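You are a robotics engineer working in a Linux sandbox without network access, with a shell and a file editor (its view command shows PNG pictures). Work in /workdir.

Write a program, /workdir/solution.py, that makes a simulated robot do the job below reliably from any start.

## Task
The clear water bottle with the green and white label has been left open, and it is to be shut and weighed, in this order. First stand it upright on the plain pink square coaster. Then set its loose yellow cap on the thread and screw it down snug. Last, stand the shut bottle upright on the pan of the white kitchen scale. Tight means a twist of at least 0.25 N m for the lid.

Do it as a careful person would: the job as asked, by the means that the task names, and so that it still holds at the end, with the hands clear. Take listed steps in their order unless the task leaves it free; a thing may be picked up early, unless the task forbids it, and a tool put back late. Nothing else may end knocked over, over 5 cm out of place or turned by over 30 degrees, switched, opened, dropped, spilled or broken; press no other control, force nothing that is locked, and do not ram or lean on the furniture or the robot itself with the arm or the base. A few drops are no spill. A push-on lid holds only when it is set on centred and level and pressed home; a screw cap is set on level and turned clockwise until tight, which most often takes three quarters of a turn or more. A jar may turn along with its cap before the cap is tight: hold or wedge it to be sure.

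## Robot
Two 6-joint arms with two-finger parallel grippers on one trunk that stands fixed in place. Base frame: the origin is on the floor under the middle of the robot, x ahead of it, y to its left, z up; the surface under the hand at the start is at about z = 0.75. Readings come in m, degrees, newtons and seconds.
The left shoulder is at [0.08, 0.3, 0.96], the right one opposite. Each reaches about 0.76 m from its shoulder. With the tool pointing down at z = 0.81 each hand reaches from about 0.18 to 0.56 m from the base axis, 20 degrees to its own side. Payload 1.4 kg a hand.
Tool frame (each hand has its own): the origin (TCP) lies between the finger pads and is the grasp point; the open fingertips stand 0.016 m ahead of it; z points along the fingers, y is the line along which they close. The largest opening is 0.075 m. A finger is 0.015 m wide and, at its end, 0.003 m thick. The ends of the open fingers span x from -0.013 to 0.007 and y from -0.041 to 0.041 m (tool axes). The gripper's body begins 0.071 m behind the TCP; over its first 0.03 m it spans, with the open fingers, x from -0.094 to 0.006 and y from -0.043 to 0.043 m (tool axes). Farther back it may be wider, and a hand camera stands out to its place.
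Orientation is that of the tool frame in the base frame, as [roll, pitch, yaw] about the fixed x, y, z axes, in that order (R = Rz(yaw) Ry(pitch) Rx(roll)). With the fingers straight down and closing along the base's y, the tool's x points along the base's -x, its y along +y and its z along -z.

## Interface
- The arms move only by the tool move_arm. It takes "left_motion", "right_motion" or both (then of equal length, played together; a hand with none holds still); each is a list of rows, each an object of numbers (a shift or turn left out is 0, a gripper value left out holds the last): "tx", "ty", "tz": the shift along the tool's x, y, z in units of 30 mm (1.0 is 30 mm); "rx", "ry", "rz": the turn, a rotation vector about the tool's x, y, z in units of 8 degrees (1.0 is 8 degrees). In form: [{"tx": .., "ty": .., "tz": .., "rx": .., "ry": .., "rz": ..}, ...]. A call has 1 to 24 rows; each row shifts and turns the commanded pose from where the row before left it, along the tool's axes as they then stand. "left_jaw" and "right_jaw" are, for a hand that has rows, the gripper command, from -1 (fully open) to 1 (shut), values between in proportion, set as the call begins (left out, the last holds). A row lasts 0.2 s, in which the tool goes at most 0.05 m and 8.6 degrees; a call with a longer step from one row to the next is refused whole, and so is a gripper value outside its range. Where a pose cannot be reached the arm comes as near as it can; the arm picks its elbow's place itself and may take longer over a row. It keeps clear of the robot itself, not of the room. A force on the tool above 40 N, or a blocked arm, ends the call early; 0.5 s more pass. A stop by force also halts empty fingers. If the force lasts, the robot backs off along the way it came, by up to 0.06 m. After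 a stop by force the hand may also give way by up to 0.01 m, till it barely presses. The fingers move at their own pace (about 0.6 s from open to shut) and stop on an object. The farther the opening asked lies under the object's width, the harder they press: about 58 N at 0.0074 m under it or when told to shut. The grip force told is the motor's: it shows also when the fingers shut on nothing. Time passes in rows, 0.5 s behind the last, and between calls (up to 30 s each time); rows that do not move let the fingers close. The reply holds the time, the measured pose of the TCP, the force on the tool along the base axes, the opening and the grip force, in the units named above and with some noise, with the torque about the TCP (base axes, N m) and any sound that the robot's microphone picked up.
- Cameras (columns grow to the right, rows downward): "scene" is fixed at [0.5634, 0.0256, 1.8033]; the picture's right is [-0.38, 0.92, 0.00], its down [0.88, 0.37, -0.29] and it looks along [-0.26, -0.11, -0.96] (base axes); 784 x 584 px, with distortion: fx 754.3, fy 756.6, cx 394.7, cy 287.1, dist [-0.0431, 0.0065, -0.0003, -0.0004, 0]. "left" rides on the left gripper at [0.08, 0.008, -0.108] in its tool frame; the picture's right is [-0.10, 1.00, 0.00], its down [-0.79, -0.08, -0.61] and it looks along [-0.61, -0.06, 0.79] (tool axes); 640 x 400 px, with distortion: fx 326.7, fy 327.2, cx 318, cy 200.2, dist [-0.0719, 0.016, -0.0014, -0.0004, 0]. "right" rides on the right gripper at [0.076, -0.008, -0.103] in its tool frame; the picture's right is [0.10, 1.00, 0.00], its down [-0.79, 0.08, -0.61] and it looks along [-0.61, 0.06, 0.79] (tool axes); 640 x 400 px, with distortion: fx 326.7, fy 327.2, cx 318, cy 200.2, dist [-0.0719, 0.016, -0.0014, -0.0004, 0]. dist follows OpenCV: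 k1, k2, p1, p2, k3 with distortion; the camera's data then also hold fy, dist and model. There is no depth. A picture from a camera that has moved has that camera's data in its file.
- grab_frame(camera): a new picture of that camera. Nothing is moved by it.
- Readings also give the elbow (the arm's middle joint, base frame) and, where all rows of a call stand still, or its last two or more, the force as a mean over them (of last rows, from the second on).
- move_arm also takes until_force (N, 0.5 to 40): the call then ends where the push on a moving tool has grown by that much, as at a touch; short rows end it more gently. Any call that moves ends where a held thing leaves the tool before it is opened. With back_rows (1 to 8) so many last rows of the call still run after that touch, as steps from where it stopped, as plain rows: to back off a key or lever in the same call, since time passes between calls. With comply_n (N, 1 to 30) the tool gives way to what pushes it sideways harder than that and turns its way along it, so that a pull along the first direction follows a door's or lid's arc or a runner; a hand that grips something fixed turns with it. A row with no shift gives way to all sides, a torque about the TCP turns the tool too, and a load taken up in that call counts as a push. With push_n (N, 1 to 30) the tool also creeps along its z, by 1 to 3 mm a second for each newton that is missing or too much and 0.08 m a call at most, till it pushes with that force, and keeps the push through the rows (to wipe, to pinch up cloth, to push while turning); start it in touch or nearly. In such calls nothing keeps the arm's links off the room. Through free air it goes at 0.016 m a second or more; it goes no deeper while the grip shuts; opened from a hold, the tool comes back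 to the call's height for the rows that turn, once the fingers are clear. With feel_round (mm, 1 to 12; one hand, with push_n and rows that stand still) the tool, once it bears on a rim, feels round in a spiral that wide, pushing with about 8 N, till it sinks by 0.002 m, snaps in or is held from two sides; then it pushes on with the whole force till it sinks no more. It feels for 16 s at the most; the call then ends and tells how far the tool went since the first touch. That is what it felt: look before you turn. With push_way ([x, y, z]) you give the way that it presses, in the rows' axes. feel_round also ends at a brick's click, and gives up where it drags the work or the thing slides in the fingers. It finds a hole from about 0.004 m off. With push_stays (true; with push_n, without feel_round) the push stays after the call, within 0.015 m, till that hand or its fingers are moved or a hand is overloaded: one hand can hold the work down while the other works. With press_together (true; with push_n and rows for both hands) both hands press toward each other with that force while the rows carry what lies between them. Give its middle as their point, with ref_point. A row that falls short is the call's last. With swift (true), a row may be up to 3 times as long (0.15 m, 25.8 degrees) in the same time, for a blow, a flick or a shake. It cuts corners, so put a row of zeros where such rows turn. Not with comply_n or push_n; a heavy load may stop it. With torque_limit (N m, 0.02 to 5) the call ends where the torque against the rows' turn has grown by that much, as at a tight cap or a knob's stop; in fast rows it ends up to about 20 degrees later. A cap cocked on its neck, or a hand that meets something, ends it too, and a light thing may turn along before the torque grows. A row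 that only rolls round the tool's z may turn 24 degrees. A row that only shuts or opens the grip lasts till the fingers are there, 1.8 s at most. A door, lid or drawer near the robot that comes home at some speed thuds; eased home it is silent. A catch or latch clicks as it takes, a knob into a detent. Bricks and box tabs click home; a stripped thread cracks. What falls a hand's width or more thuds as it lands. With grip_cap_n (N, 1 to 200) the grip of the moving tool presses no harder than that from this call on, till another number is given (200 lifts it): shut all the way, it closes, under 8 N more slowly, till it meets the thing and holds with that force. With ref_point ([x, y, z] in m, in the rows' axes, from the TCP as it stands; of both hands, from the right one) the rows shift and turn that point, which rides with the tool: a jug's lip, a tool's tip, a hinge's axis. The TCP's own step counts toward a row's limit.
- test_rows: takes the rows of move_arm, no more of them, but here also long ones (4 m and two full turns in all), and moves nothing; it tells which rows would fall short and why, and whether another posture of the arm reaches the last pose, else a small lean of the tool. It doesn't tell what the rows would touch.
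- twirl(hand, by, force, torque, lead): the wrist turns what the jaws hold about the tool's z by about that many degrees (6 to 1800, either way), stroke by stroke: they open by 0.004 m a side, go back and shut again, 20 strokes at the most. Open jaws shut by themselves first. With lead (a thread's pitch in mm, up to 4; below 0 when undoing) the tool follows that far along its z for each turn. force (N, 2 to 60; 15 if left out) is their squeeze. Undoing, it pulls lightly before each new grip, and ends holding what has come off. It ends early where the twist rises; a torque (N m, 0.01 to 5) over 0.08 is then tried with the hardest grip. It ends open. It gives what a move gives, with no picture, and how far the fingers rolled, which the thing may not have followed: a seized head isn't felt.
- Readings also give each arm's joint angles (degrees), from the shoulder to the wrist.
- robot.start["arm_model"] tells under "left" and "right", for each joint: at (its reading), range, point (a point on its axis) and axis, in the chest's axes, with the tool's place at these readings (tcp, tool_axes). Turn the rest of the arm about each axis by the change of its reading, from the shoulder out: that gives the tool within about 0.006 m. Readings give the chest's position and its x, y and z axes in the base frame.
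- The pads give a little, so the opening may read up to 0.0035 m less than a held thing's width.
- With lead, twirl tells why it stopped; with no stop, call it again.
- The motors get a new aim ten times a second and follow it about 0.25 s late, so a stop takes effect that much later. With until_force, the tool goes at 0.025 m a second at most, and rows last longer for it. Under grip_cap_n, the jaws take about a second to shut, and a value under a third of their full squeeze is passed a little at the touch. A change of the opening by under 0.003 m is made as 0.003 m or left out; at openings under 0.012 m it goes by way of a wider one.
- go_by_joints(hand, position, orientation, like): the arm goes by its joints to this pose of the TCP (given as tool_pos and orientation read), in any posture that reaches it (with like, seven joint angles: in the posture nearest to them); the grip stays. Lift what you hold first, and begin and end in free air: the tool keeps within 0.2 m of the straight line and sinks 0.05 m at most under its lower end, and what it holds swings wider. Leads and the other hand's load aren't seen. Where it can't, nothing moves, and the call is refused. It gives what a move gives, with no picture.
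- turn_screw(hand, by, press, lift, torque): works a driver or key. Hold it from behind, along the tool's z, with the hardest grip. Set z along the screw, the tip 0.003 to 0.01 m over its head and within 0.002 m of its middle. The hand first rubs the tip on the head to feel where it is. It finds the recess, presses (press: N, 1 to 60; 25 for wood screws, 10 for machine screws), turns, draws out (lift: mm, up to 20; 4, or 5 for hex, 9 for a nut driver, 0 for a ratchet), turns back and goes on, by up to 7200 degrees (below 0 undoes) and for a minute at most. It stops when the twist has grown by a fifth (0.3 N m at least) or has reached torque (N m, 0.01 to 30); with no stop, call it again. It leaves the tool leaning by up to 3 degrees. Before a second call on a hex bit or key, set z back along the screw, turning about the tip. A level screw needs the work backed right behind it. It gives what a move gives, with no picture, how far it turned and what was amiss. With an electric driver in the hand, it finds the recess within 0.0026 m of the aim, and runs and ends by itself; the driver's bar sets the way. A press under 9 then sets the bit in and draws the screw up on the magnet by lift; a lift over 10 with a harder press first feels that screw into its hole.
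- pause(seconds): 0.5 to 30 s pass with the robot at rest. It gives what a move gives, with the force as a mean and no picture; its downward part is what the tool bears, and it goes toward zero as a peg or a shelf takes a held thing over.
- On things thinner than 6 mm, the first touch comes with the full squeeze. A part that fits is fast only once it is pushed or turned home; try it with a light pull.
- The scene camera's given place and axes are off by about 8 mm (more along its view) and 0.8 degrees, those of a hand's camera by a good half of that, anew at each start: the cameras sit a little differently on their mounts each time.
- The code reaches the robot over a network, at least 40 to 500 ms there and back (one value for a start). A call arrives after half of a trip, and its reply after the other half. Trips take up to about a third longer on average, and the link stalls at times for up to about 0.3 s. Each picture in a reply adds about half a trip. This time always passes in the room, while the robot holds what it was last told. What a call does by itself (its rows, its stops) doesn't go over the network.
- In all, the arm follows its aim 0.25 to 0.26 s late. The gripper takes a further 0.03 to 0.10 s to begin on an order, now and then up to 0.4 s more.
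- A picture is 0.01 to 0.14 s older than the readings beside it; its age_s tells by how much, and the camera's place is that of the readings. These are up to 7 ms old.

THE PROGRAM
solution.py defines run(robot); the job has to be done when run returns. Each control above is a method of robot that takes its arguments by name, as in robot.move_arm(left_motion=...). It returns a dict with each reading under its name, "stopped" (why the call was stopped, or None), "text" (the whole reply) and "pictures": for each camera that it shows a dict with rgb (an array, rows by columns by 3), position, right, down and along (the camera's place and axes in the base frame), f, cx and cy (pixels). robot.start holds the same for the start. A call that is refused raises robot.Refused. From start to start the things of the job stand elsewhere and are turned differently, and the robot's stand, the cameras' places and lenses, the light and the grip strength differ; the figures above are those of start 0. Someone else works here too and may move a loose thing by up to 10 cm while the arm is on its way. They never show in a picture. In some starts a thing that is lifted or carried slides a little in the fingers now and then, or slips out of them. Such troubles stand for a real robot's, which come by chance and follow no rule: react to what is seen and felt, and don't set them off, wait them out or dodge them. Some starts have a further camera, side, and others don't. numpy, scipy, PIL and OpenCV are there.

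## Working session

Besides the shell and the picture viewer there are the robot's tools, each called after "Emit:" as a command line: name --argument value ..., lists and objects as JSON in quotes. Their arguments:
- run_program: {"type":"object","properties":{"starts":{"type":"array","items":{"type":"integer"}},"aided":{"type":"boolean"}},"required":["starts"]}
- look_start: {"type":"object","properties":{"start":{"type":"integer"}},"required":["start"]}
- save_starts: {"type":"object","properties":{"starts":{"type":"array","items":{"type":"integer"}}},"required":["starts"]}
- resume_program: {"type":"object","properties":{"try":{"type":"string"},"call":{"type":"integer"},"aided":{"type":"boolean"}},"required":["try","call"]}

Start 0 reads:
time_s: 0.0
left_tool_pos: [0.3982, 0.2997, 0.8854]
left_orientation: [179.7, 0.3, 179.5]
left_wrist_force: [-0.7, -0.3, -0.8]
left_torque: [0.01, 0.02, -0.02]
left_finger_gap: 0.075
left_finger_force: 0.1
left_joint angles: [0.3, 26.7, 0.0, 93.2, 59.9, 90.3, -0.2]
left_elbow: [0.1992, 0.2988, 1.1961]
right_tool_pos: [0.3988, -0.3008, 0.8842]
right_orientation: [179.7, 0.4, -180.0]
right_wrist_force: [-0.6, -0.7, 0.8]
right_torque: [0.02, 0.0, -0.01]
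right_finger_gap: 0.075
right_finger_force: 0.1
right_joint angles: [-0.3, 26.8, 0.0, 93.3, 59.6, 89.7, -0.3]
right_elbow: [0.1991, -0.3008, 1.1962]
chest position: [0.0, -0.0, 0.96]
chest axes: [[1.0, 0.0, 0.0], [0.0, 1.0, 0.0], [0.0, 0.0, 1.0]]
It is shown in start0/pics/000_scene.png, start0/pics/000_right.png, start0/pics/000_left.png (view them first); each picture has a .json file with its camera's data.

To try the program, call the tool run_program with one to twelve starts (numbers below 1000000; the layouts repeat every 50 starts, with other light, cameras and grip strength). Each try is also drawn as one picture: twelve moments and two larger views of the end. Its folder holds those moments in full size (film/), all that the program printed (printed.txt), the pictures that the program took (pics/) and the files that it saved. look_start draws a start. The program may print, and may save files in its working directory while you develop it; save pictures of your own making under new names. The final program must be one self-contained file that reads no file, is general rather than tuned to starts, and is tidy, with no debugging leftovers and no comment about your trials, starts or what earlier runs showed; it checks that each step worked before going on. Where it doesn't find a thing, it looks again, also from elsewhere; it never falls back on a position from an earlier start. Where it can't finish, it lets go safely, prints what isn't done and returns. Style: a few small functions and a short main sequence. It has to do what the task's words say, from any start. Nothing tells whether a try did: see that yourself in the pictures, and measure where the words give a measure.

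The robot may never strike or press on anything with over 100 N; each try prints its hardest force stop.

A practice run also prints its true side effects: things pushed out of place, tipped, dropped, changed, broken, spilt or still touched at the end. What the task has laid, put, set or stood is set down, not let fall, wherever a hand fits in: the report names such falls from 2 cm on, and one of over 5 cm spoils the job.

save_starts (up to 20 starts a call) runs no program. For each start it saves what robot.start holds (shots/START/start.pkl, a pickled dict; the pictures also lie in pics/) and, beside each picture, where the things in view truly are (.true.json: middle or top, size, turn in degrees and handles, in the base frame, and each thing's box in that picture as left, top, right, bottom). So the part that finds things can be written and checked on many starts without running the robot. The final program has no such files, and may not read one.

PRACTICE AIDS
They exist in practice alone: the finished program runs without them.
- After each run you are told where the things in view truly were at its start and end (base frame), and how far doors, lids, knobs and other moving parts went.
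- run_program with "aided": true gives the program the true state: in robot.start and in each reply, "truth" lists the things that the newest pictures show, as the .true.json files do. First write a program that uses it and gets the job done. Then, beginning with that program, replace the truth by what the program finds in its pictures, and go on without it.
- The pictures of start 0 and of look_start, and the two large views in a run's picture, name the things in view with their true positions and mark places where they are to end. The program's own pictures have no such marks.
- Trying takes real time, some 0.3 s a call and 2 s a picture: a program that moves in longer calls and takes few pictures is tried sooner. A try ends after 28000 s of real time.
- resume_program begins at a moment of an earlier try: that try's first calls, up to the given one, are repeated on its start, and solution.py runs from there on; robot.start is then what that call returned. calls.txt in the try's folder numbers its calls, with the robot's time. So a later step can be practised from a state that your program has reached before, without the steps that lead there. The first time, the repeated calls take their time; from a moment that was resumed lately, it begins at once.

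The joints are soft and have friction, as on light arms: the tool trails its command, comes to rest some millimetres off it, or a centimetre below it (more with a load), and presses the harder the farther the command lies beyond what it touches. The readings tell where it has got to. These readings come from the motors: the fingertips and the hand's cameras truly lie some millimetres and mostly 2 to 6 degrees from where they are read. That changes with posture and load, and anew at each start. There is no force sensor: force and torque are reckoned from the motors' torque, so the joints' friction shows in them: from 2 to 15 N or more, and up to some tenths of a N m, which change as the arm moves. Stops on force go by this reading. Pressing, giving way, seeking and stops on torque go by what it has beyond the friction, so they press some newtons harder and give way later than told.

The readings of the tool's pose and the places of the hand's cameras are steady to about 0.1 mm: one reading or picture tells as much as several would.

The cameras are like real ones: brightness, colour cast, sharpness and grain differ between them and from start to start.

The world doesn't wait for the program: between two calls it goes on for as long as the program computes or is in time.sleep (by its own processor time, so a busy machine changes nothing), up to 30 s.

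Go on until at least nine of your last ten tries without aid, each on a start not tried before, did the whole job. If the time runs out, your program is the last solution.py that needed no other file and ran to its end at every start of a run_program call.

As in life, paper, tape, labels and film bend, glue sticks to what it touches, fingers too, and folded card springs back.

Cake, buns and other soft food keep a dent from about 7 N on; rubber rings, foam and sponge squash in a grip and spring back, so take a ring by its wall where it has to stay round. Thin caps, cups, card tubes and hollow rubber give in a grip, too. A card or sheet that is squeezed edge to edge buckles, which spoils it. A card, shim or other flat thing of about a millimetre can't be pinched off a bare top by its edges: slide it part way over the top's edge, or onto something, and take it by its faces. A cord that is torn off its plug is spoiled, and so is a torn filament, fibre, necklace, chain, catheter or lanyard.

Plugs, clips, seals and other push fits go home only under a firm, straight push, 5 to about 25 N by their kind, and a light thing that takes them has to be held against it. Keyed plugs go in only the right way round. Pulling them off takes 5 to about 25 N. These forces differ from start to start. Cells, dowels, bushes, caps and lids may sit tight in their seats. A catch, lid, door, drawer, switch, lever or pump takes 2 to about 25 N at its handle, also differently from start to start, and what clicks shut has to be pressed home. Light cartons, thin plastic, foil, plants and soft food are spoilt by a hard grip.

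```bash
cd /workdir; ls -laR . | head -50; cat start0/pics/*.json; nproc; free -g; python3 -c "import cv2, scipy, numpy, sys; print(cv2.__version__, scipy.__version__, numpy.__version__, sys.version)"; pip list 2>/dev/null
```

```text
.:
total 16
drwxr-xr-x  4 agent agent 4096 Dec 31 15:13 .
drwxr-xr-x 22 root  root  4096 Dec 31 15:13 ..
drwxr-xr-x  2 agent agent 4096 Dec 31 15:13 pics
drwxr-xr-x  3 agent agent 4096 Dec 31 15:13 start0

./pics:
total 8
drwxr-xr-x 2 agent agent 4096 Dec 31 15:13 .
drwxr-xr-x 4 agent agent 4096 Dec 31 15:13 ..

./start0:
total 12
drwxr-xr-x 3 agent agent 4096 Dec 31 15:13 .
drwxr-xr-x 4 agent agent 4096 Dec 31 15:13 ..
drwxr-xr-x 2 agent agent 4096 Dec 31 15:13 pics

./start0/pics:
total 1416
drwxr-xr-x 2 agent agent   4096 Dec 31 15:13 .
drwxr-xr-x 3 agent agent   4096 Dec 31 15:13 ..
-rw-r--r-- 1 agent agent    276 Jan  1  1970 000_left.json
-rw-r--r-- 1 agent agent 339641 Jan  1  1970 000_left.png
-rw-r--r-- 1 agent agent    278 Jan  1  1970 000_right.json
-rw-r--r-- 1 agent agent 406764 Jan  1  1970 000_right.png
-rw-r--r-- 1 agent agent    275 Jan  1  1970 000_scene.json
-rw-r--r-- 1 agent agent 679683 Jan  1  1970 000_scene.png
{"position": [0.3185, 0.3069, 0.9916], "right": [0.1058, 0.9944, 0.007], "down": [0.7836, -0.0877, 0.615], "along": [0.6122, -0.0594, -0.7885], "f": 326.7, "cx": 318.0, "cy": 200.2, "fy": 327.2, "dist": [-0.0719, 0.016, -0.0014, -0.0004, 0], "model": "radial", "age_s": 0.037}{"position": [0.3216, -0.3098, 0.9868], "right": [-0.0985, 0.9952, 0.0059], "down": [0.7832, 0.0738, 0.6174], "along": [0.6139, 0.0654, -0.7867], "f": 326.7, "cx": 318.0, "cy": 200.2, "fy": 327.2, "dist": [-0.0719, 0.016, -0.0014, -0.0004, 0], "model": "radial", "age_s": 0.045}{"position": [0.5634, 0.0256, 1.8033], "right": [-0.3841, 0.9233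, 0.0], "down": [0.8846, 0.368, -0.2864], "along": [-0.2644, -0.11, -0.9581], "f": 754.3, "cx": 394.7, "cy": 287.1, "fy": 756.6, "dist": [-0.0431, 0.0065, -0.0003, -0.0004, 0], "model": "radial", "age_s": 0.082}2
               total        used        free      shared  buff/cache   available
Mem:               3           0           3           0           0           3
Swap:              0           0           0
4.12.0 1.16.1 2.3.5 3.13.15 (main, Aug  5 2026, 12:25:43) [GCC 15.3.0]
```

View /workdir/start0/pics/000_scene.png

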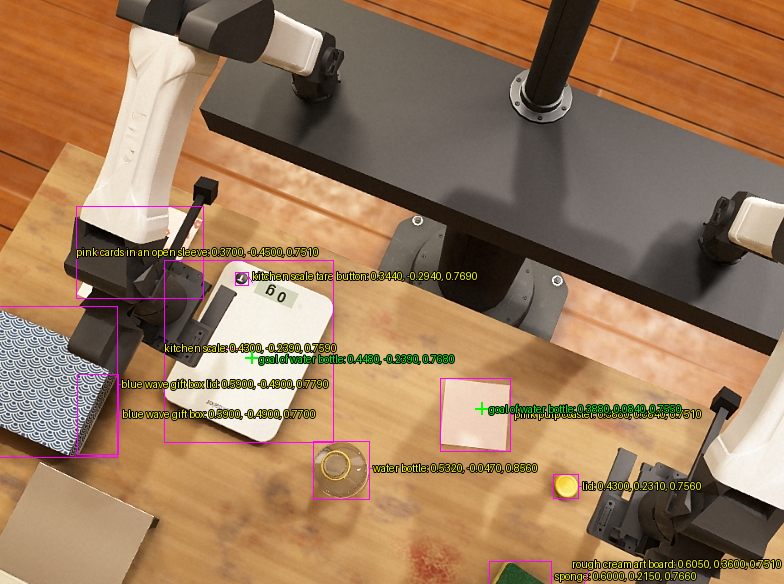

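View /workdir/start0/pics/000_left.png

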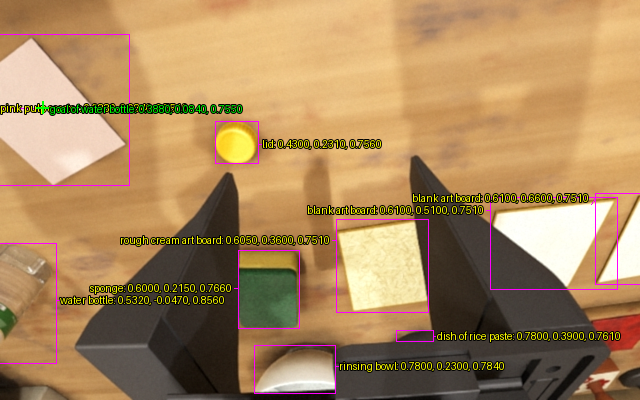

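View /workdir/start0/pics/000_right.png

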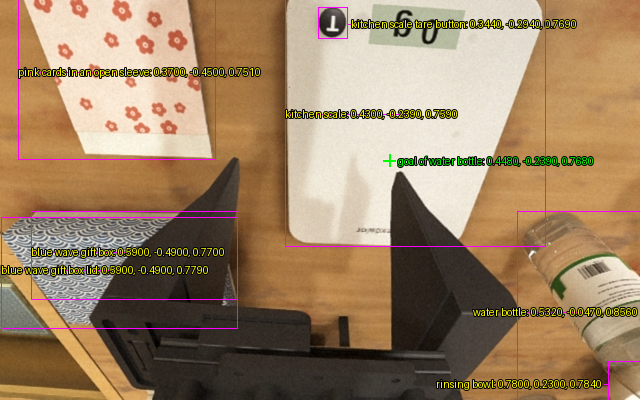

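Emit:
save_starts --starts '[0,1,2,3,4,5,6,7,8,9,10,11,12,13,14,15,16,17,18,19]'

```text
shots/0: start.pkl, pics/000_scene.true.json, pics/000_right.true.json, pics/000_left.true.json
shots/1: start.pkl, pics/000_scene.true.json, pics/000_right.true.json, pics/000_left.true.json, pics/000_side.true.json
shots/2: start.pkl, pics/000_scene.true.json, pics/000_right.true.json, pics/000_left.true.json
shots/3: start.pkl, pics/000_scene.true.json, pics/000_right.true.json, pics/000_left.true.json, pics/000_side.true.json
shots/4: start.pkl, pics/000_scene.true.json, pics/000_right.true.json, pics/000_left.true.json
shots/5: start.pkl, pics/000_scene.true.json, pics/000_right.true.json, pics/000_left.true.json
shots/6: start.pkl, pics/000_scene.true.json, pics/000_right.true.json, pics/000_left.true.json, pics/000_side.true.json
shots/7: start.pkl, pics/000_scene.true.json, pics/000_right.true.json, pics/000_left.true.json
shots/8: start.pkl, pics/000_scene.true.json, pics/000_right.true.json, pics/000_left.true.json, pics/000_side.true.json
shots/9: start.pkl, pics/000_scene.true.json, pics/000_right.true.json, pics/000_left.true.json
shots/10: start.pkl, pics/000_scene.true.json, pics/000_right.true.json, pics/000_left.true.json
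shots/11: start.pkl, pics/000_scene.true.json, pics/000_right.true.json, pics/000_left.true.json
shots/12: start.pkl, pics/000_scene.true.json, pics/000_right.true.json, pics/000_left.true.json, pics/000_side.true.json
shots/13: start.pkl, pics/000_scene.true.json, pics/000_right.true.json, pics/000_left.true.json, pics/000_side.true.json
shots/14: start.pkl, pics/000_scene.true.json, pics/000_right.true.json, pics/000_left.true.json
shots/15: start.pkl, pics/000_scene.true.json, pics/000_right.true.json, pics/000_left.true.json, pics/000_side.true.json
shots/16: start.pkl, pics/000_scene.true.json, pics/000_right.true.json, pics/000_left.true.json, pics/000_side.true.json
shots/17: start.pkl, pics/000_scene.true.json, pics/000_right.true.json, pics/000_left.true.json, pics/000_side.true.json
shots/18: start.pkl, pics/000_scene.true.json, pics/000_right.true.json, pics/000_left.true.json
shots/19: start.pkl, pics/000_scene.true.json, pics/000_right.true.json, pics/000_left.true.json, pics/000_side.true.json
```

Emit:
save_starts --starts '[20,21,22,23,24,25,26,27,28,29,30,31,32,33,34,35,36,37,38,39]'

```text
shots/20: start.pkl, pics/000_scene.true.json, pics/000_right.true.json, pics/000_left.true.json, pics/000_side.true.json
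shots/21: start.pkl, pics/000_scene.true.json, pics/000_right.true.json, pics/000_left.true.json
shots/22: start.pkl, pics/000_scene.true.json, pics/000_right.true.json, pics/000_left.true.json
shots/23: start.pkl, pics/000_scene.true.json, pics/000_right.true.json, pics/000_left.true.json
shots/24: start.pkl, pics/000_scene.true.json, pics/000_right.true.json, pics/000_left.true.json, pics/000_side.true.json
shots/25: start.pkl, pics/000_scene.true.json, pics/000_right.true.json, pics/000_left.true.json, pics/000_side.true.json
shots/26: start.pkl, pics/000_scene.true.json, pics/000_right.true.json, pics/000_left.true.json, pics/000_side.true.json
shots/27: start.pkl, pics/000_scene.true.json, pics/000_right.true.json, pics/000_left.true.json, pics/000_side.true.json
shots/28: start.pkl, pics/000_scene.true.json, pics/000_right.true.json, pics/000_left.true.json
shots/29: start.pkl, pics/000_scene.true.json, pics/000_right.true.json, pics/000_left.true.json, pics/000_side.true.json
shots/30: start.pkl, pics/000_scene.true.json, pics/000_right.true.json, pics/000_left.true.json, pics/000_side.true.json
shots/31: start.pkl, pics/000_scene.true.json, pics/000_right.true.json, pics/000_left.true.json
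shots/32: start.pkl, pics/000_scene.true.json, pics/000_right.true.json, pics/000_left.true.json
shots/33: start.pkl, pics/000_scene.true.json, pics/000_right.true.json, pics/000_left.true.json
shots/34: start.pkl, pics/000_scene.true.json, pics/000_right.true.json, pics/000_left.true.json, pics/000_side.true.json
shots/35: start.pkl, pics/000_scene.true.json, pics/000_right.true.json, pics/000_left.true.json
shots/36: start.pkl, pics/000_scene.true.json, pics/000_right.true.json, pics/000_left.true.json
shots/37: start.pkl, pics/000_scene.true.json, pics/000_right.true.json, pics/000_left.true.json
shots/38: start.pkl, pics/000_scene.true.json, pics/000_right.true.json, pics/000_left.true.json
shots/39: start.pkl, pics/000_scene.true.json, pics/000_right.true.json, pics/000_left.true.json
```

```bash
cd /workdir; ls -R shots/1; cat shots/1/pics/*true.json; python3 -c "
import pickle
d=pickle.load(open('shots/1/start.pkl','rb'))
for k,v in d.items():
    if k=='pictures':
        for c,p in v.items(): print(c,{a:(b if a!='rgb' else b.shape) for a,b in p.items()})
    else: print(k,repr(v))
"
```

```text
shots/1:
pics
start.pkl

shots/1/pics:
000_left.json
000_left.png
000_left.true.json
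000_right.json
000_right.png
000_right.true.json
000_scene.json
000_scene.png
000_scene.true.json
000_side.json
000_side.png
000_side.true.json
{"time_s": 0.0, "things": [{"name": "water bottle", "centre": [0.681, 0.06, 0.856], "size": [0.064, 0.064, 0.213], "yaw": -51.0, "tilt": 0, "foot_top_z": [0.75, 0.963], "box": [102, 366, 165, 410]}, {"name": "pink pulp coaster", "centre": [0.478, 0.065, 0.751], "size": [0.09, 0.09, 0.002], "yaw": -114.0, "tilt": 0, "foot_top_z": [0.75, 0.752], "box": [22, 158, 134, 250]}, {"name": "kitchen scale pan", "top": [0.551, -0.2, 0.768], "size": [0.146, 0.14], "yaw": -90.0}, {"name": "kitchen scale tare button", "centre": [0.447, -0.255, 0.769], "handles": [[0.447, -0.255, 0.771]], "moves": "slides", "axis": [0.0, 0.0, -1.0], "now": -0.0, "shut_open": [0.0, 0.002]}, {"name": "lid", "centre": [0.533, 0.27, 0.756], "size": [0.032, 0.032, 0.013], "yaw": -90.0, "tilt": 0, "foot_top_z": [0.75, 0.763], "box": [288, 215, 320, 247]}, {"name": "pink cards in an open sleeve", "centre": [0.42, -0.45, 0.751], "size": [0.116, 0.174, 0.003], "yaw": -90.0, "tilt": 0, "foot_top_z": [0.75, 0.753]}, {"name": "kitchen scale", "centre": [0.533, -0.2, 0.759], "size": [0.17, 0.22, 0.018], "yaw": -90.0, "tilt": 0, "foot_top_z": [0.75, 0.768], "box": [-13, 294, 19, 334]}, {"name": "right bench drawer", "centre": [0.528, -0.264, 0.63], "handles": [[0.304, -0.264, 0.66]], "moves": "slides", "axis": [-1.0, 0.0, 0.0], "now": 0.0, "shut_open": [0.0, 0.36]}, {"name": "middle bench drawer", "centre": [0.528, 0.351, 0.63], "handles": [[0.304, 0.351, 0.66]], "moves": "slides", "axis": [-1.0, 0.0, 0.0], "now": 0.0, "shut_open": [0.0, 0.36]}, {"name": "sponge", "centre": [0.65, 0.215, 0.766], "corners": [[0.699, 0.237, 0.753], [0.611, 0.252, 0.753], [0.601, 0.193, 0.767],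 [0.689, 0.178, 0.779]], "top_z": 0.782, "box": [246, 278, 301, 345]}, {"name": "rough cream art board", "centre": [0.655, 0.36, 0.751], "size": [0.121, 0.136, 0.002], "yaw": -88.0, "tilt": 0, "foot_top_z": [0.75, 0.752], "box": [336, 251, 430, 329]}, {"name": "blue wave gift box lid", "centre": [0.64, -0.49, 0.779], "size": [0.2, 0.14, 0.028], "yaw": -88.0, "tilt": 0, "foot_top_z": [0.765, 0.793]}, {"name": "blue wave gift box", "centre": [0.64, -0.49, 0.77], "size": [0.192, 0.132, 0.04], "yaw": -88.0, "tilt": 0, "foot_top_z": [0.75, 0.79]}, {"name": "blank art board", "centre": [0.66, 0.51, 0.751], "size": [0.121, 0.136, 0.002], "yaw": -92.0, "tilt": 0, "foot_top_z": [0.75, 0.752], "box": [504, 235, 583, 288]}]}{"time_s": 0.0, "things": [{"name": "water bottle", "centre": [0.681, 0.06, 0.856], "size": [0.064, 0.064, 0.213], "yaw": -51.0, "tilt": 0, "foot_top_z": [0.75, 0.963], "box": [521, 325, 620, 408]}, {"name": "pink pulp coaster", "centre": [0.478, 0.065, 0.751], "size": [0.09, 0.09, 0.002], "yaw": -114.0, "tilt": 0, "foot_top_z": [0.75, 0.752], "box": [590, 198, 650, 272]}, {"name": "kitchen scale pan", "top": [0.551, -0.2, 0.768], "size": [0.146, 0.14], "yaw": -90.0}, {"name": "kitchen scale tare button", "centre": [0.447, -0.255, 0.769], "handles": [[0.447, -0.255, 0.771]], "moves": "slides", "axis": [0.0, 0.0, -1.0], "now": -0.0, "shut_open": [0.0, 0.002], "box": [355, 162, 377, 182]}, {"name": "lid", "centre": [0.533, 0.27, 0.756], "size": [0.032, 0.032, 0.013], "yaw": -90.0, "tilt": 0, "foot_top_z": [0.75, 0.763]}, {"name": "pink cards in an open sleeve", "centre": [0.42, -0.45, 0.751], "size": [0.116, 0.174, 0.003], "yaw": -90.0, "tilt": 0, "foot_top_z": [0.75, 0.753], "box": [28, -13, 210, 197]}, {"name": "kitchen scale", "centre": [0.533, -0.2, 0.759], "size":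 [0.17, 0.22, 0.018], "yaw": -90.0, "tilt": 0, "foot_top_z": [0.75, 0.768], "box": [305, 142, 525, 321]}, {"name": "right bench drawer", "centre": [0.528, -0.264, 0.63], "handles": [[0.304, -0.264, 0.66]], "moves": "slides", "axis": [-1.0, 0.0, 0.0], "now": 0.0, "shut_open": [0.0, 0.36]}, {"name": "middle bench drawer", "centre": [0.528, 0.351, 0.63], "handles": [[0.304, 0.351, 0.66]], "moves": "slides", "axis": [-1.0, 0.0, 0.0], "now": 0.0, "shut_open": [0.0, 0.36]}, {"name": "sponge", "centre": [0.65, 0.215, 0.766], "corners": [[0.699, 0.237, 0.753], [0.611, 0.252, 0.753], [0.601, 0.193, 0.767], [0.689, 0.178, 0.779]], "top_z": 0.782, "box": [613, 325, 647, 374]}, {"name": "rough cream art board", "centre": [0.655, 0.36, 0.751], "size": [0.121, 0.136, 0.002], "yaw": -88.0, "tilt": 0, "foot_top_z": [0.75, 0.752]}, {"name": "blue wave gift box lid", "centre": [0.64, -0.49, 0.779], "size": [0.2, 0.14, 0.028], "yaw": -88.0, "tilt": 0, "foot_top_z": [0.765, 0.793], "box": [-4, 235, 215, 344]}, {"name": "blue wave gift box", "centre": [0.64, -0.49, 0.77], "size": [0.192, 0.132, 0.04], "yaw": -88.0, "tilt": 0, "foot_top_z": [0.75, 0.79], "box": [25, 229, 216, 313]}, {"name": "blank art board", "centre": [0.66, 0.51, 0.751], "size": [0.121, 0.136, 0.002], "yaw": -92.0, "tilt": 0, "foot_top_z": [0.75, 0.752]}]}{"time_s": 0.0, "things": [{"name": "water bottle", "centre": [0.681, 0.06, 0.856], "size": [0.064, 0.064, 0.213], "yaw": -51.0, "tilt": 0, "foot_top_z": [0.75, 0.963], "box": [394, 154, 423, 234]}, {"name": "pink pulp coaster", "centre": [0.478, 0.065, 0.751], "size": [0.09, 0.09, 0.002], "yaw": -114.0, "tilt": 0, "foot_top_z": [0.75, 0.752], "box": [369, 269, 422, 315]}, {"name": "kitchen scale pan", "top": [0.551, -0.2, 0.768], "size": [0.146, 0.14], "yaw": -90.0}, {"name":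 "kitchen scale tare button", "centre": [0.447, -0.255, 0.769], "handles": [[0.447, -0.255, 0.771]], "moves": "slides", "axis": [0.0, 0.0, -1.0], "now": -0.0, "shut_open": [0.0, 0.002], "box": [536, 311, 544, 318]}, {"name": "lid", "centre": [0.533, 0.27, 0.756], "size": [0.032, 0.032, 0.013], "yaw": -90.0, "tilt": 0, "foot_top_z": [0.75, 0.763], "box": [307, 256, 321, 269]}, {"name": "pink cards in an open sleeve", "centre": [0.42, -0.45, 0.751], "size": [0.116, 0.174, 0.003], "yaw": -90.0, "tilt": 0, "foot_top_z": [0.75, 0.753], "box": [595, 301, 666, 381]}, {"name": "kitchen scale", "centre": [0.533, -0.2, 0.759], "size": [0.17, 0.22, 0.018], "yaw": -90.0, "tilt": 0, "foot_top_z": [0.75, 0.768], "box": [475, 239, 554, 325]}, {"name": "right bench drawer", "centre": [0.528, -0.264, 0.63], "handles": [[0.304, -0.264, 0.66]], "moves": "slides", "axis": [-1.0, 0.0, 0.0], "now": 0.0, "shut_open": [0.0, 0.36], "box": [402, 370, 654, 405]}, {"name": "middle bench drawer", "centre": [0.528, 0.351, 0.63], "handles": [[0.304, 0.351, 0.66]], "moves": "slides", "axis": [-1.0, 0.0, 0.0], "now": 0.0, "shut_open": [0.0, 0.36], "box": [184, 345, 393, 374]}, {"name": "sponge", "centre": [0.65, 0.215, 0.766], "corners": [[0.699, 0.237, 0.753], [0.611, 0.252, 0.753], [0.601, 0.193, 0.767], [0.689, 0.178, 0.779]], "top_z": 0.782, "box": [326, 205, 363, 244]}, {"name": "rough cream art board", "centre": [0.655, 0.36, 0.751], "size": [0.121, 0.136, 0.002], "yaw": -88.0, "tilt": 0, "foot_top_z": [0.75, 0.752], "box": [274, 201, 319, 244]}, {"name": "blue wave gift box lid", "centre": [0.64, -0.49, 0.779], "size": [0.2, 0.14, 0.028], "yaw": -88.0, "tilt": 0, "foot_top_z": [0.765, 0.793], "box": [583, 223, 686, 282]}, {"name": "blue wave gift box", "centre": [0.64, -0.49, 0.77], "size": [0.192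, 0.132, 0.04], "yaw": -88.0, "tilt": 0, "foot_top_z": [0.75, 0.79], "box": [582, 234, 675, 284]}, {"name": "blank art board", "centre": [0.66, 0.51, 0.751], "size": [0.121, 0.136, 0.002], "yaw": -92.0, "tilt": 0, "foot_top_z": [0.75, 0.752], "box": [205, 194, 244, 236]}]}{"time_s": 0.0, "things": [{"name": "water bottle", "centre": [0.681, 0.06, 0.856], "size": [0.064, 0.064, 0.213], "yaw": -51.0, "tilt": 0, "foot_top_z": [0.75, 0.963], "box": [236, 257, 266, 290]}, {"name": "pink pulp coaster", "centre": [0.478, 0.065, 0.751], "size": [0.09, 0.09, 0.002], "yaw": -114.0, "tilt": 0, "foot_top_z": [0.75, 0.752], "box": [274, 189, 321, 235]}, {"name": "kitchen scale pan", "top": [0.551, -0.2, 0.768], "size": [0.146, 0.14], "yaw": -90.0}, {"name": "kitchen scale tare button", "centre": [0.447, -0.255, 0.769], "handles": [[0.447, -0.255, 0.771]], "moves": "slides", "axis": [0.0, 0.0, -1.0], "now": -0.0, "shut_open": [0.0, 0.002], "box": [202, 135, 209, 142]}, {"name": "lid", "centre": [0.533, 0.27, 0.756], "size": [0.032, 0.032, 0.013], "yaw": -90.0, "tilt": 0, "foot_top_z": [0.75, 0.763], "box": [348, 266, 361, 280]}, {"name": "pink cards in an open sleeve", "centre": [0.42, -0.45, 0.751], "size": [0.116, 0.174, 0.003], "yaw": -90.0, "tilt": 0, "foot_top_z": [0.75, 0.753], "box": [126, 103, 170, 132]}, {"name": "kitchen scale", "centre": [0.533, -0.2, 0.759], "size": [0.17, 0.22, 0.018], "yaw": -90.0, "tilt": 0, "foot_top_z": [0.75, 0.768], "box": [156, 129, 249, 222]}, {"name": "right bench drawer", "centre": [0.528, -0.264, 0.63], "handles": [[0.304, -0.264, 0.66]], "moves": "slides", "axis": [-1.0, 0.0, 0.0], "now": 0.0, "shut_open": [0.0, 0.36]}, {"name": "middle bench drawer", "centre": [0.528, 0.351, 0.63], "handles": [[0.304, 0.351, 0.66]], "moves": "slides", "axis":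 [-1.0, 0.0, 0.0], "now": 0.0, "shut_open": [0.0, 0.36]}, {"name": "sponge", "centre": [0.65, 0.215, 0.766], "corners": [[0.699, 0.237, 0.753], [0.611, 0.252, 0.753], [0.601, 0.193, 0.767], [0.689, 0.178, 0.779]], "top_z": 0.782, "box": [290, 278, 334, 325]}, {"name": "rough cream art board", "centre": [0.655, 0.36, 0.751], "size": [0.121, 0.136, 0.002], "yaw": -88.0, "tilt": 0, "foot_top_z": [0.75, 0.752], "box": [337, 298, 396, 328]}, {"name": "blue wave gift box lid", "centre": [0.64, -0.49, 0.779], "size": [0.2, 0.14, 0.028], "yaw": -88.0, "tilt": 0, "foot_top_z": [0.765, 0.793], "box": [51, 108, 141, 187]}, {"name": "blue wave gift box", "centre": [0.64, -0.49, 0.77], "size": [0.192, 0.132, 0.04], "yaw": -88.0, "tilt": 0, "foot_top_z": [0.75, 0.79], "box": [110, 148, 140, 187]}, {"name": "blank art board", "centre": [0.66, 0.51, 0.751], "size": [0.121, 0.136, 0.002], "yaw": -92.0, "tilt": 0, "foot_top_z": [0.75, 0.752]}]}stopped None
text 'time_s: 0.0\nleft_tool_pos: [0.3974, 0.3001, 0.8854]\nleft_orientation: [179.5, 0.2, 179.5]\nleft_wrist_force: [-0.4, -1.0, 0.0]\nleft_torque: [0.01, 0.01, -0.03]\nleft_finger_gap: 0.0749\nleft_finger_force: 0.1\nleft_joint angles: [0.2, 26.6, 0.0, 93.3, 59.9, 90.5, -0.2]\nleft_elbow: [0.1979, 0.2991, 1.196]\nright_tool_pos: [0.3984, -0.3027, 0.8847]\nright_orientation: [-179.6, 0.3, 180.0]\nright_wrist_force: [0.0, -0.8, -0.3]\nright_torque: [-0.01, 0.01, -0.03]\nright_finger_gap: 0.0749\nright_finger_force: 0.1\nright_joint angles: [-0.2, 26.8, 0.0, 93.2, 59.7, 90.4, -0.3]\nright_elbow: [0.1991, -0.3012, 1.1959]\nchest position: [0.0001, -0.0001, 0.9598]\nchest axes: [[1.0, 0.0, 0.0], [0.0, 1.0, 0.0], [0.0, 0.0, 1.0]]\nhead pan, tilt: [7.4, 58.3]'
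time_s 0.0
left_tool_pos [0.3974, 0.3001, 0.8854]
left_orientation [179.5, 0.2, 179.5]
left_wrist_force [-0.4, -1.0, 0.0]
left_torque [0.01, 0.01, -0.03]
left_finger_gap 0.0749
left_finger_force 0.1
left_joint angles [0.2, 26.6, 0.0, 93.3, 59.9, 90.5, -0.2]
left_elbow [0.1979, 0.2991, 1.196]
right_tool_pos [0.3984, -0.3027, 0.8847]
right_orientation [-179.6, 0.3, 180.0]
right_wrist_force [0.0, -0.8, -0.3]
right_torque [-0.01, 0.01, -0.03]
right_finger_gap 0.0749
right_finger_force 0.1
right_joint angles [-0.2, 26.8, 0.0, 93.2, 59.7, 90.4, -0.3]
right_elbow [0.1991, -0.3012, 1.1959]
chest position [0.0001, -0.0001, 0.9598]
chest axes [[1.0, 0.0, 0.0], [0.0, 1.0, 0.0], [0.0, 0.0, 1.0]]
head pan, tilt [7.4, 58.3]
scene {'position': array([0.0275, 0.0095, 1.4826]), 'right': array([ 0.1284, -0.9917,  0.    ]), 'down': array([-0.8437, -0.1092, -0.5256]), 'along': array([ 0.5213,  0.0675, -0.8507]), 'f': 379.6, 'cx': 394.7, 'cy': 287.1, 'fy': 380.7, 'dist': array([-0.0431,  0.0065, -0.0003, -0.0004,  0.    ]), 'model': 'radial', 'age_s': 0.074, 'rgb': (584, 784, 3)}
right {'position': array([ 0.3185, -0.3104,  0.9922]), 'right': array([-0.0978,  0.9952, -0.0067]), 'down': array([0.7834, 0.0812, 0.6162]), 'along': array([ 0.6138,  0.0551, -0.7876]), 'f': 326.7, 'cx': 318.0, 'cy': 200.2, 'fy': 327.2, 'dist': array([-0.0719,  0.016 , -0.0014, -0.0004,  0.    ]), 'model': 'radial', 'age_s': 0.072, 'rgb': (400, 640, 3)}
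left {'position': array([0.3181, 0.3079, 0.9921]), 'right': array([0.1058, 0.9943, 0.0085]), 'down': array([ 0.7845, -0.0887,  0.6138]), 'along': array([ 0.6111, -0.0583, -0.7895]), 'f': 326.7, 'cx': 318.0, 'cy': 200.2, 'fy': 327.2, 'dist': array([-0.0719,  0.016 , -0.0014, -0.0004,  0.    ]), 'model': 'radial', 'age_s': 0.098, 'rgb': (400, 640, 3)}
side {'position': array([0.7183, 0.1214, 1.75  ]), 'right': array([-0.5543,  0.8323,  0.    ]), 'down': array([ 0.7767,  0.5172, -0.3595]), 'along': array([-0.2992, -0.1993, -0.9331]), 'f': 392.9, 'cx': 264.8, 'cy': 155.1, 'fy': 392.3, 'dist': array([-0.0904,  0.0148, -0.0017, -0.0015,  0.    ]), 'model': 'radial', 'age_s': 0.07, 'rgb': (312, 552, 3)}
arm_model {'left': {'at': [0.24, 26.62, 0.0, 93.27, 59.92, 90.46, -0.25], 'range': [[-148.0, 173.0], [-88.0, 118.0], [0.0, 0.0], [2.0, 175.0], [-88.0, 88.0], [2.0, 178.0], [-118.0, 118.0]], 'point': [[0.06, 0.3, -0.0409], [0.08, 0.2999, 0.0], [0.08, 0.2999, 0.0], [0.1983, 0.2994, 0.236], [0.4406, 0.2984, 0.1659], [0.4804, 0.2982, 0.0921], [0.441, 0.2987, 0.0566]], 'axis': [[0.0, 0.0, -1.0], [0.0042, 1.0, 0.0], [0.0, 0.0, 0.0], [0.0042, 1.0, 0.0], [0.0042, 1.0, 0.0], [1.0, -0.0042, 0.0034], [-0.0034, -0.008, 1.0]], 'slides': [False, False, False, False, False, False, False], 'tcp': [0.3974, 0.3001, -0.0745], 'tool_axes': [[-1.0, 0.0086, -0.0034], [0.0086, 0.9999, 0.008], [0.0034, 0.008, -1.0]]}, 'right': {'at': [-0.23, 26.78, 0.0, 93.21, 59.68, 90.37, -0.25], 'range': [[-148.0, 173.0], [-88.0, 118.0], [0.0, 0.0], [2.0, 175.0], [-88.0, 88.0], [2.0, 178.0], [-118.0, 118.0]], 'point': [[0.06, -0.3, -0.0409], [0.08, -0.3001, 0.0], [0.08, -0.3001, 0.0], [0.199, -0.3005, 0.2357], [0.4411, -0.3015, 0.1652], [0.4811, -0.3017, 0.0914], [0.4418, -0.3018, 0.0559]], 'axis': [[0.0, 0.0, 1.0],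 [0.004, 1.0, 0.0], [0.0, 0.0, 0.0], [0.004, 1.0, 0.0], [0.004, 1.0, 0.0], [-1.0, 0.004, -0.0058], [0.0058, -0.0064, -1.0]], 'slides': [False, False, False, False, False, False, False], 'tcp': [0.3985, -0.3026, -0.0754], 'tool_axes': [[-1.0, -0.0004, -0.0058], [-0.0004, 1.0, -0.0064], [0.0058, -0.0064, -1.0]]}}
```

```bash
cd /workdir; cat > summ.py <<'E'
import pickle,json,numpy as np,sys,os
for s in range(40):
    d=pickle.load(open(f'shots/{s}/start.pkl','rb'))
    T={}
    for c in d['pictures']:
        for t in json.load(open(f'shots/{s}/pics/000_{c}.true.json'))['things']: T[t['name']]=t
    p=d['pictures']['scene']
    def g(n): 
        t=T.get(n); 
        return None if t is None else (t.get('centre',t.get('top')), t.get('yaw'))
    print(s,'B',g('water bottle'),T['water bottle']['size'],'C',g('pink pulp coaster'),'L',g('lid'),'P',g('kitchen scale pan'), 'cam',p['position'].round(2),p['f'], 'side' in d['pictures'], d['left_tool_pos'], 'head pan, tilt' in d)
names=set()
for s in range(40):
    d=pickle.load(open(f'shots/{s}/start.pkl','rb'))
    for c in d['pictures']:
        for t in json.load(open(f'shots/{s}/pics/000_{c}.true.json'))['things']: names.add((t['name'],str(t.get('size'))))
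for n in sorted(names): print(n)
E
python3 summ.py
python3 -c "
from PIL import Image
for k in range(0,40,10):
    W=Image.new('RGB',(4*523,3*389))
    for i in range(10):
        im=Image.open(f'shots/{k+i}/pics/000_scene.png').resize((523,389)); W.paste(im,((i%4)*523,(i//4)*389))
    W.save(f'pics/m{k}.png')
"
```

```text
0 B ([0.532, -0.047, 0.856], -176.0) [0.064, 0.064, 0.213] C ([0.388, 0.084, 0.751], -73.0) L ([0.43, 0.231, 0.756], -90.0) P ([0.448, -0.239, 0.768], -90.0) cam [0.56 0.03 1.8 ] 754.3 False [0.3982, 0.2997, 0.8854] False
1 B ([0.681, 0.06, 0.856], -51.0) [0.064, 0.064, 0.213] C ([0.478, 0.065, 0.751], -114.0) L ([0.533, 0.27, 0.756], -90.0) P ([0.551, -0.2, 0.768], -90.0) cam [0.03 0.01 1.48] 379.6 True [0.3974, 0.3001, 0.8854] True
2 B ([0.651, -0.064, 0.856], 46.0) [0.064, 0.064, 0.213] C ([0.439, 0.159, 0.751], -25.0) L ([0.53, 0.166, 0.756], -90.0) P ([0.548, -0.304, 0.768], -90.0) cam [ 0.68 -0.07  1.83] 750.7 False [0.3949, 0.3021, 0.8866] False
3 B ([0.576, 0.016, 0.856], -63.0) [0.064, 0.064, 0.213] C ([0.39, 0.151, 0.751], -106.0) L ([0.48, 0.288, 0.756], -90.0) P ([0.498, -0.182, 0.768], -90.0) cam [0.04 0.   1.49] 418.0 True [0.3985, 0.3034, 0.8858] True
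4 B ([0.568, -0.056, 0.856], 12.0) [0.064, 0.064, 0.213] C ([0.571, 0.052, 0.751], -170.0) L ([0.48, 0.205, 0.756], -90.0) P ([0.498, -0.265, 0.768], -90.0) cam [ 0.49 -0.09  1.82] 754.3 False [0.3971, 0.2994, 0.8847] False
5 B ([0.558, -0.057, 0.856], 160.0) [0.064, 0.064, 0.213] C ([0.464, 0.061, 0.751], 50.0) L ([0.525, 0.22, 0.756], -90.0) P ([0.543, -0.25, 0.768], -90.0) cam [ 0.6  -0.12  1.82] 715.9 False [0.3977, 0.2973, 0.8852] False
6 B ([0.769, -0.032, 0.856], -60.0) [0.064, 0.064, 0.213] C ([0.468, 0.124, 0.751], -138.0) L ([0.536, 0.22, 0.756], -90.0) P ([0.554, -0.25, 0.768], -90.0) cam [ 0.04 -0.02  1.5 ] 430.1 True [0.3984, 0.3015, 0.8867] True
7 B ([0.71, -0.134, 0.856], -20.0) [0.064, 0.064, 0.213] C ([0.421, 0.075, 0.751], 168.0) L ([0.48, 0.235, 0.756], -90.0) P ([0.498, -0.235, 0.768], -90.0) cam [ 0.66 -0.11  1.78] 556.8 False [0.3976, 0.3005, 0.8852] False
8 B ([0.487, 0.069, 0.856], 58.0) [0.064, 0.064, 0.213] C ([0.472, 0.192, 0.751], 105.0) L ([0.48, 0.327, 0.756], -90.0) P ([0.498, -0.143, 0.768], -90.0) cam [ 0.65 -0.17  1.72] 673.8 True [0.3972, 0.3009, 0.8868] False
9 B ([0.681, -0.01, 0.856], -15.0) [0.064, 0.064, 0.213] C ([0.39, 0.173, 0.751], 71.0) L ([0.48, 0.211, 0.756], -90.0) P ([0.498, -0.259, 0.768], -90.0) cam [0.64 0.05 1.8 ] 669.5 False [0.3973, 0.3026, 0.8854] False
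10 B ([0.549, -0.079, 0.856], 147.0) [0.064, 0.064, 0.213] C ([0.509, 0.098, 0.751], -146.0) L ([0.533, 0.22, 0.756], -90.0) P ([0.551, -0.25, 0.768], -90.0) cam [ 0.51 -0.06  1.84] 754.3 False [0.3974, 0.3032, 0.886] False
11 B ([0.582, -0.067, 0.856], 115.0) [0.064, 0.064, 0.213] C ([0.355, 0.022, 0.751], -147.0) L ([0.419, 0.22, 0.756], -90.0) P ([0.437, -0.25, 0.768], -90.0) cam [ 0.58 -0.05  2.15] 754.3 False [0.3975, 0.2995, 0.8853] False
12 B ([0.429, 0.047, 0.856], 163.0) [0.064, 0.064, 0.213] C ([0.45, 0.236, 0.751], -91.0) L ([0.43, 0.354, 0.756], -90.0) P ([0.448, -0.116, 0.768], -90.0) cam [ 0.06 -0.05  1.74] 754.3 True [0.398, 0.2999, 0.8843] False
13 B ([0.464, -0.01, 0.856], -56.0) [0.064, 0.064, 0.213] C ([0.342, -0.055, 0.751], 149.0) L ([0.382, 0.17, 0.756], -90.0) P ([0.4, -0.3, 0.768], -90.0) cam [ 0.01 -0.02  1.47] 360.7 True [0.3979, 0.3008, 0.8852] True
14 B ([0.623, 0.012, 0.856], -174.0) [0.064, 0.064, 0.213] C ([0.463, 0.07, 0.751], 127.0) L ([0.48, 0.329, 0.756], -90.0) P ([0.498, -0.141, 0.768], -90.0) cam [0.63 0.05 1.76] 754.3 False [0.3979, 0.3028, 0.8848] False
15 B ([0.678, 0.054, 0.856], -146.0) [0.064, 0.064, 0.213] C ([0.486, 0.12, 0.751], 163.0) L ([0.48, 0.293, 0.756], -90.0) P ([0.498, -0.177, 0.768], -90.0) cam [ 0.04 -0.    1.5 ] 428.9 True [0.397, 0.3003, 0.885] True
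16 B ([0.48, -0.028, 0.856], -74.0) [0.064, 0.064, 0.213] C ([0.382, 0.178, 0.751], -161.0) L ([0.445, 0.27, 0.756], -90.0) P ([0.463, -0.2, 0.768], -90.0) cam [ 0.04 -0.01  1.49] 414.5 True [0.3982, 0.3028, 0.8852] True
17 B ([0.664, 0.055, 0.856], -25.0) [0.064, 0.064, 0.213] C ([0.496, 0.126, 0.751], -98.0) L ([0.511, 0.27, 0.756], -90.0) P ([0.529, -0.2, 0.768], -90.0) cam [ 0.04 -0.02  1.5 ] 404.2 True [0.3958, 0.301, 0.8865] True
18 B ([0.622, 0.018, 0.856], 146.0) [0.064, 0.064, 0.213] C ([0.414, 0.111, 0.751], -174.0) L ([0.43, 0.205, 0.756], -90.0) P ([0.448, -0.265, 0.768], -90.0) cam [0.67 0.03 1.78] 675.2 False [0.3972, 0.2989, 0.8855] False
19 B ([0.451, -0.022, 0.856], -49.0) [0.064, 0.064, 0.213] C ([0.365, 0.203, 0.751], -157.0) L ([0.48, 0.249, 0.756], -90.0) P ([0.498, -0.221, 0.768], -90.0) cam [0.02 0.01 1.48] 373.9 True [0.3974, 0.2999, 0.885] True
20 B ([0.615, 0.003, 0.856], -71.0) [0.064, 0.064, 0.213] C ([0.444, 0.045, 0.751], -170.0) L ([0.48, 0.17, 0.756], -90.0) P ([0.498, -0.3, 0.768], -90.0) cam [0.02 0.   1.48] 341.1 True [0.3967, 0.3015, 0.8855] True
21 B ([0.469, 0.123, 0.856], 155.0) [0.064, 0.064, 0.213] C ([0.451, 0.251, 0.751], 90.0) L ([0.48, 0.375, 0.756], -90.0) P ([0.498, -0.095, 0.768], -90.0) cam [0.4  0.13 1.8 ] 712.9 False [0.3935, 0.3033, 0.8927] False
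22 B ([0.579, 0.092, 0.856], -179.0) [0.064, 0.064, 0.213] C ([0.41, 0.302, 0.751], 74.0) L ([0.53, 0.338, 0.756], -90.0) P ([0.548, -0.132, 0.768], -90.0) cam [0.61 0.02 1.8 ] 714.8 False [0.3968, 0.2969, 0.8846] False
23 B ([0.658, -0.029, 0.856], 102.0) [0.064, 0.064, 0.213] C ([0.51, 0.129, 0.751], -150.0) L ([0.539, 0.22, 0.756], -90.0) P ([0.557, -0.25, 0.768], -90.0) cam [ 0.7  -0.02  1.8 ] 754.3 False [0.3975, 0.3007, 0.8849] False
24 B ([0.624, -0.007, 0.856], -50.0) [0.064, 0.064, 0.213] C ([0.438, 0.066, 0.751], 42.0) L ([0.48, 0.191, 0.756], -90.0) P ([0.498, -0.279, 0.768], -90.0) cam [ 0.02 -0.03  1.48] 329.6 True [0.3967, 0.2991, 0.8854] True
25 B ([0.589, -0.084, 0.856], 62.0) [0.064, 0.064, 0.213] C ([0.546, 0.12, 0.751], -135.0) L ([0.574, 0.22, 0.756], -90.0) P ([0.592, -0.25, 0.768], -90.0) cam [0.3  0.23 1.79] 724.0 True [0.3996, 0.301, 0.8858] False
26 B ([0.44, -0.098, 0.856], -111.0) [0.064, 0.064, 0.213] C ([0.505, 0.042, 0.751], 162.0) L ([0.43, 0.186, 0.756], -90.0) P ([0.448, -0.284, 0.768], -90.0) cam [ 0.02 -0.03  1.48] 384.1 True [0.3981, 0.2972, 0.8853] True
27 B ([0.695, 0.004, 0.856], 146.0) [0.064, 0.064, 0.213] C ([0.379, 0.275, 0.751], -112.0) L ([0.48, 0.361, 0.756], -90.0) P ([0.498, -0.109, 0.768], -90.0) cam [ 0.69 -0.43  1.64] 640.4 True [0.3954, 0.3014, 0.8868] False
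28 B ([0.661, -0.077, 0.856], 119.0) [0.064, 0.064, 0.213] C ([0.508, -0.011, 0.751], -122.0) L ([0.54, 0.17, 0.756], -90.0) P ([0.558, -0.3, 0.768], -90.0) cam [ 0.57 -0.08  2.19] 754.3 False [0.3985, 0.3013, 0.8855] False
29 B ([0.454, -0.041, 0.856], -122.0) [0.064, 0.064, 0.213] C ([0.494, 0.157, 0.751], 136.0) L ([0.385, 0.27, 0.756], -90.0) P ([0.403, -0.2, 0.768], -90.0) cam [ 0.04 -0.    1.49] 382.0 True [0.397, 0.2999, 0.8854] True
30 B ([0.428, -0.102, 0.856], -159.0) [0.064, 0.064, 0.213] C ([0.548, 0.081, 0.751], 69.0) L ([0.458, 0.22, 0.756], -90.0) P ([0.476, -0.25, 0.768], -90.0) cam [ 0.02 -0.02  1.48] 392.6 True [0.3955, 0.301, 0.886] True
31 B ([0.418, -0.09, 0.856], 71.0) [0.064, 0.064, 0.213] C ([0.49, 0.059, 0.751], -20.0) L ([0.43, 0.17, 0.756], -90.0) P ([0.448, -0.3, 0.768], -90.0) cam [ 0.46 -0.06  1.84] 754.3 False [0.398, 0.2978, 0.8856] False
32 B ([0.607, -0.215, 0.856], 168.0) [0.064, 0.064, 0.213] C ([0.471, -0.142, 0.751], -130.0) L ([0.53, 0.099, 0.756], -90.0) P ([0.548, -0.371, 0.768], -90.0) cam [ 0.59 -0.29  1.84] 629.6 False [0.3977, 0.2995, 0.886] False
33 B ([0.594, -0.086, 0.856], 148.0) [0.064, 0.064, 0.213] C ([0.44, 0.031, 0.751], 60.0) L ([0.439, 0.22, 0.756], -90.0) P ([0.457, -0.25, 0.768], -90.0) cam [ 0.58 -0.04  1.8 ] 754.3 False [0.3936, 0.2995, 0.8891] False
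34 B ([0.626, -0.011, 0.856], -53.0) [0.064, 0.064, 0.213] C ([0.449, 0.192, 0.751], 40.0) L ([0.559, 0.27, 0.756], -90.0) P ([0.577, -0.2, 0.768], -90.0) cam [0.02 0.   1.48] 355.5 True [0.398, 0.2984, 0.8855] True
35 B ([0.64, -0.144, 0.856], 145.0) [0.064, 0.064, 0.213] C ([0.446, -0.049, 0.751], -38.0) L ([0.485, 0.17, 0.756], -90.0) P ([0.503, -0.3, 0.768], -90.0) cam [ 0.55 -0.09  2.19] 754.3 False [0.397, 0.2988, 0.8854] False
36 B ([0.664, -0.02, 0.856], -18.0) [0.064, 0.064, 0.213] C ([0.462, 0.136, 0.751], -81.0) L ([0.43, 0.26, 0.756], -90.0) P ([0.448, -0.21, 0.768], -90.0) cam [0.68 0.05 1.75] 645.9 False [0.3973, 0.3022, 0.8855] False
37 B ([0.457, 0.095, 0.856], -154.0) [0.064, 0.064, 0.213] C ([0.332, 0.196, 0.751], 30.0) L ([0.43, 0.395, 0.756], -90.0) P ([0.448, -0.075, 0.768], -90.0) cam [0.49 0.19 2.15] 754.3 False [0.3975, 0.2984, 0.886] False
38 B ([0.456, 0.006, 0.856], 127.0) [0.064, 0.064, 0.213] C ([0.518, 0.148, 0.751], -146.0) L ([0.48, 0.26, 0.756], -90.0) P ([0.498, -0.21, 0.768], -90.0) cam [0.52 0.02 1.81] 754.3 False [0.3972, 0.2995, 0.8846] False
39 B ([0.51, 0.08, 0.856], 100.0) [0.064, 0.064, 0.213] C ([0.505, 0.197, 0.751], -141.0) L ([0.53, 0.372, 0.756], -90.0) P ([0.548, -0.098, 0.768], -90.0) cam [0.56 0.13 2.15] 754.3 False [0.3982, 0.2995, 0.8846] False
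('blank art board', '[0.121, 0.136, 0.002]')
('blue wave gift box', '[0.192, 0.132, 0.04]')
('blue wave gift box lid', '[0.2, 0.14, 0.028]')
('dish of rice paste', '[0.1, 0.1, 0.022]')
('kitchen scale', '[0.17, 0.22, 0.018]')
('kitchen scale pan', '[0.146, 0.14]')
('kitchen scale tare button', 'None')
('lid', '[0.032, 0.032, 0.013]')
('middle bench drawer', 'None')
('pink cards in an open sleeve', '[0.116, 0.174, 0.003]')
('pink pulp coaster', '[0.09, 0.09, 0.002]')
('right bench drawer', 'None')
('rinsing bowl', '[0.15, 0.148, 0.068]')
('rough cream art board', '[0.121, 0.136, 0.002]')
('sponge', 'None')
('water bottle', '[0.064, 0.064, 0.213]')
('wave paper offcut', '[0.11, 0.045, 0.0]')
```

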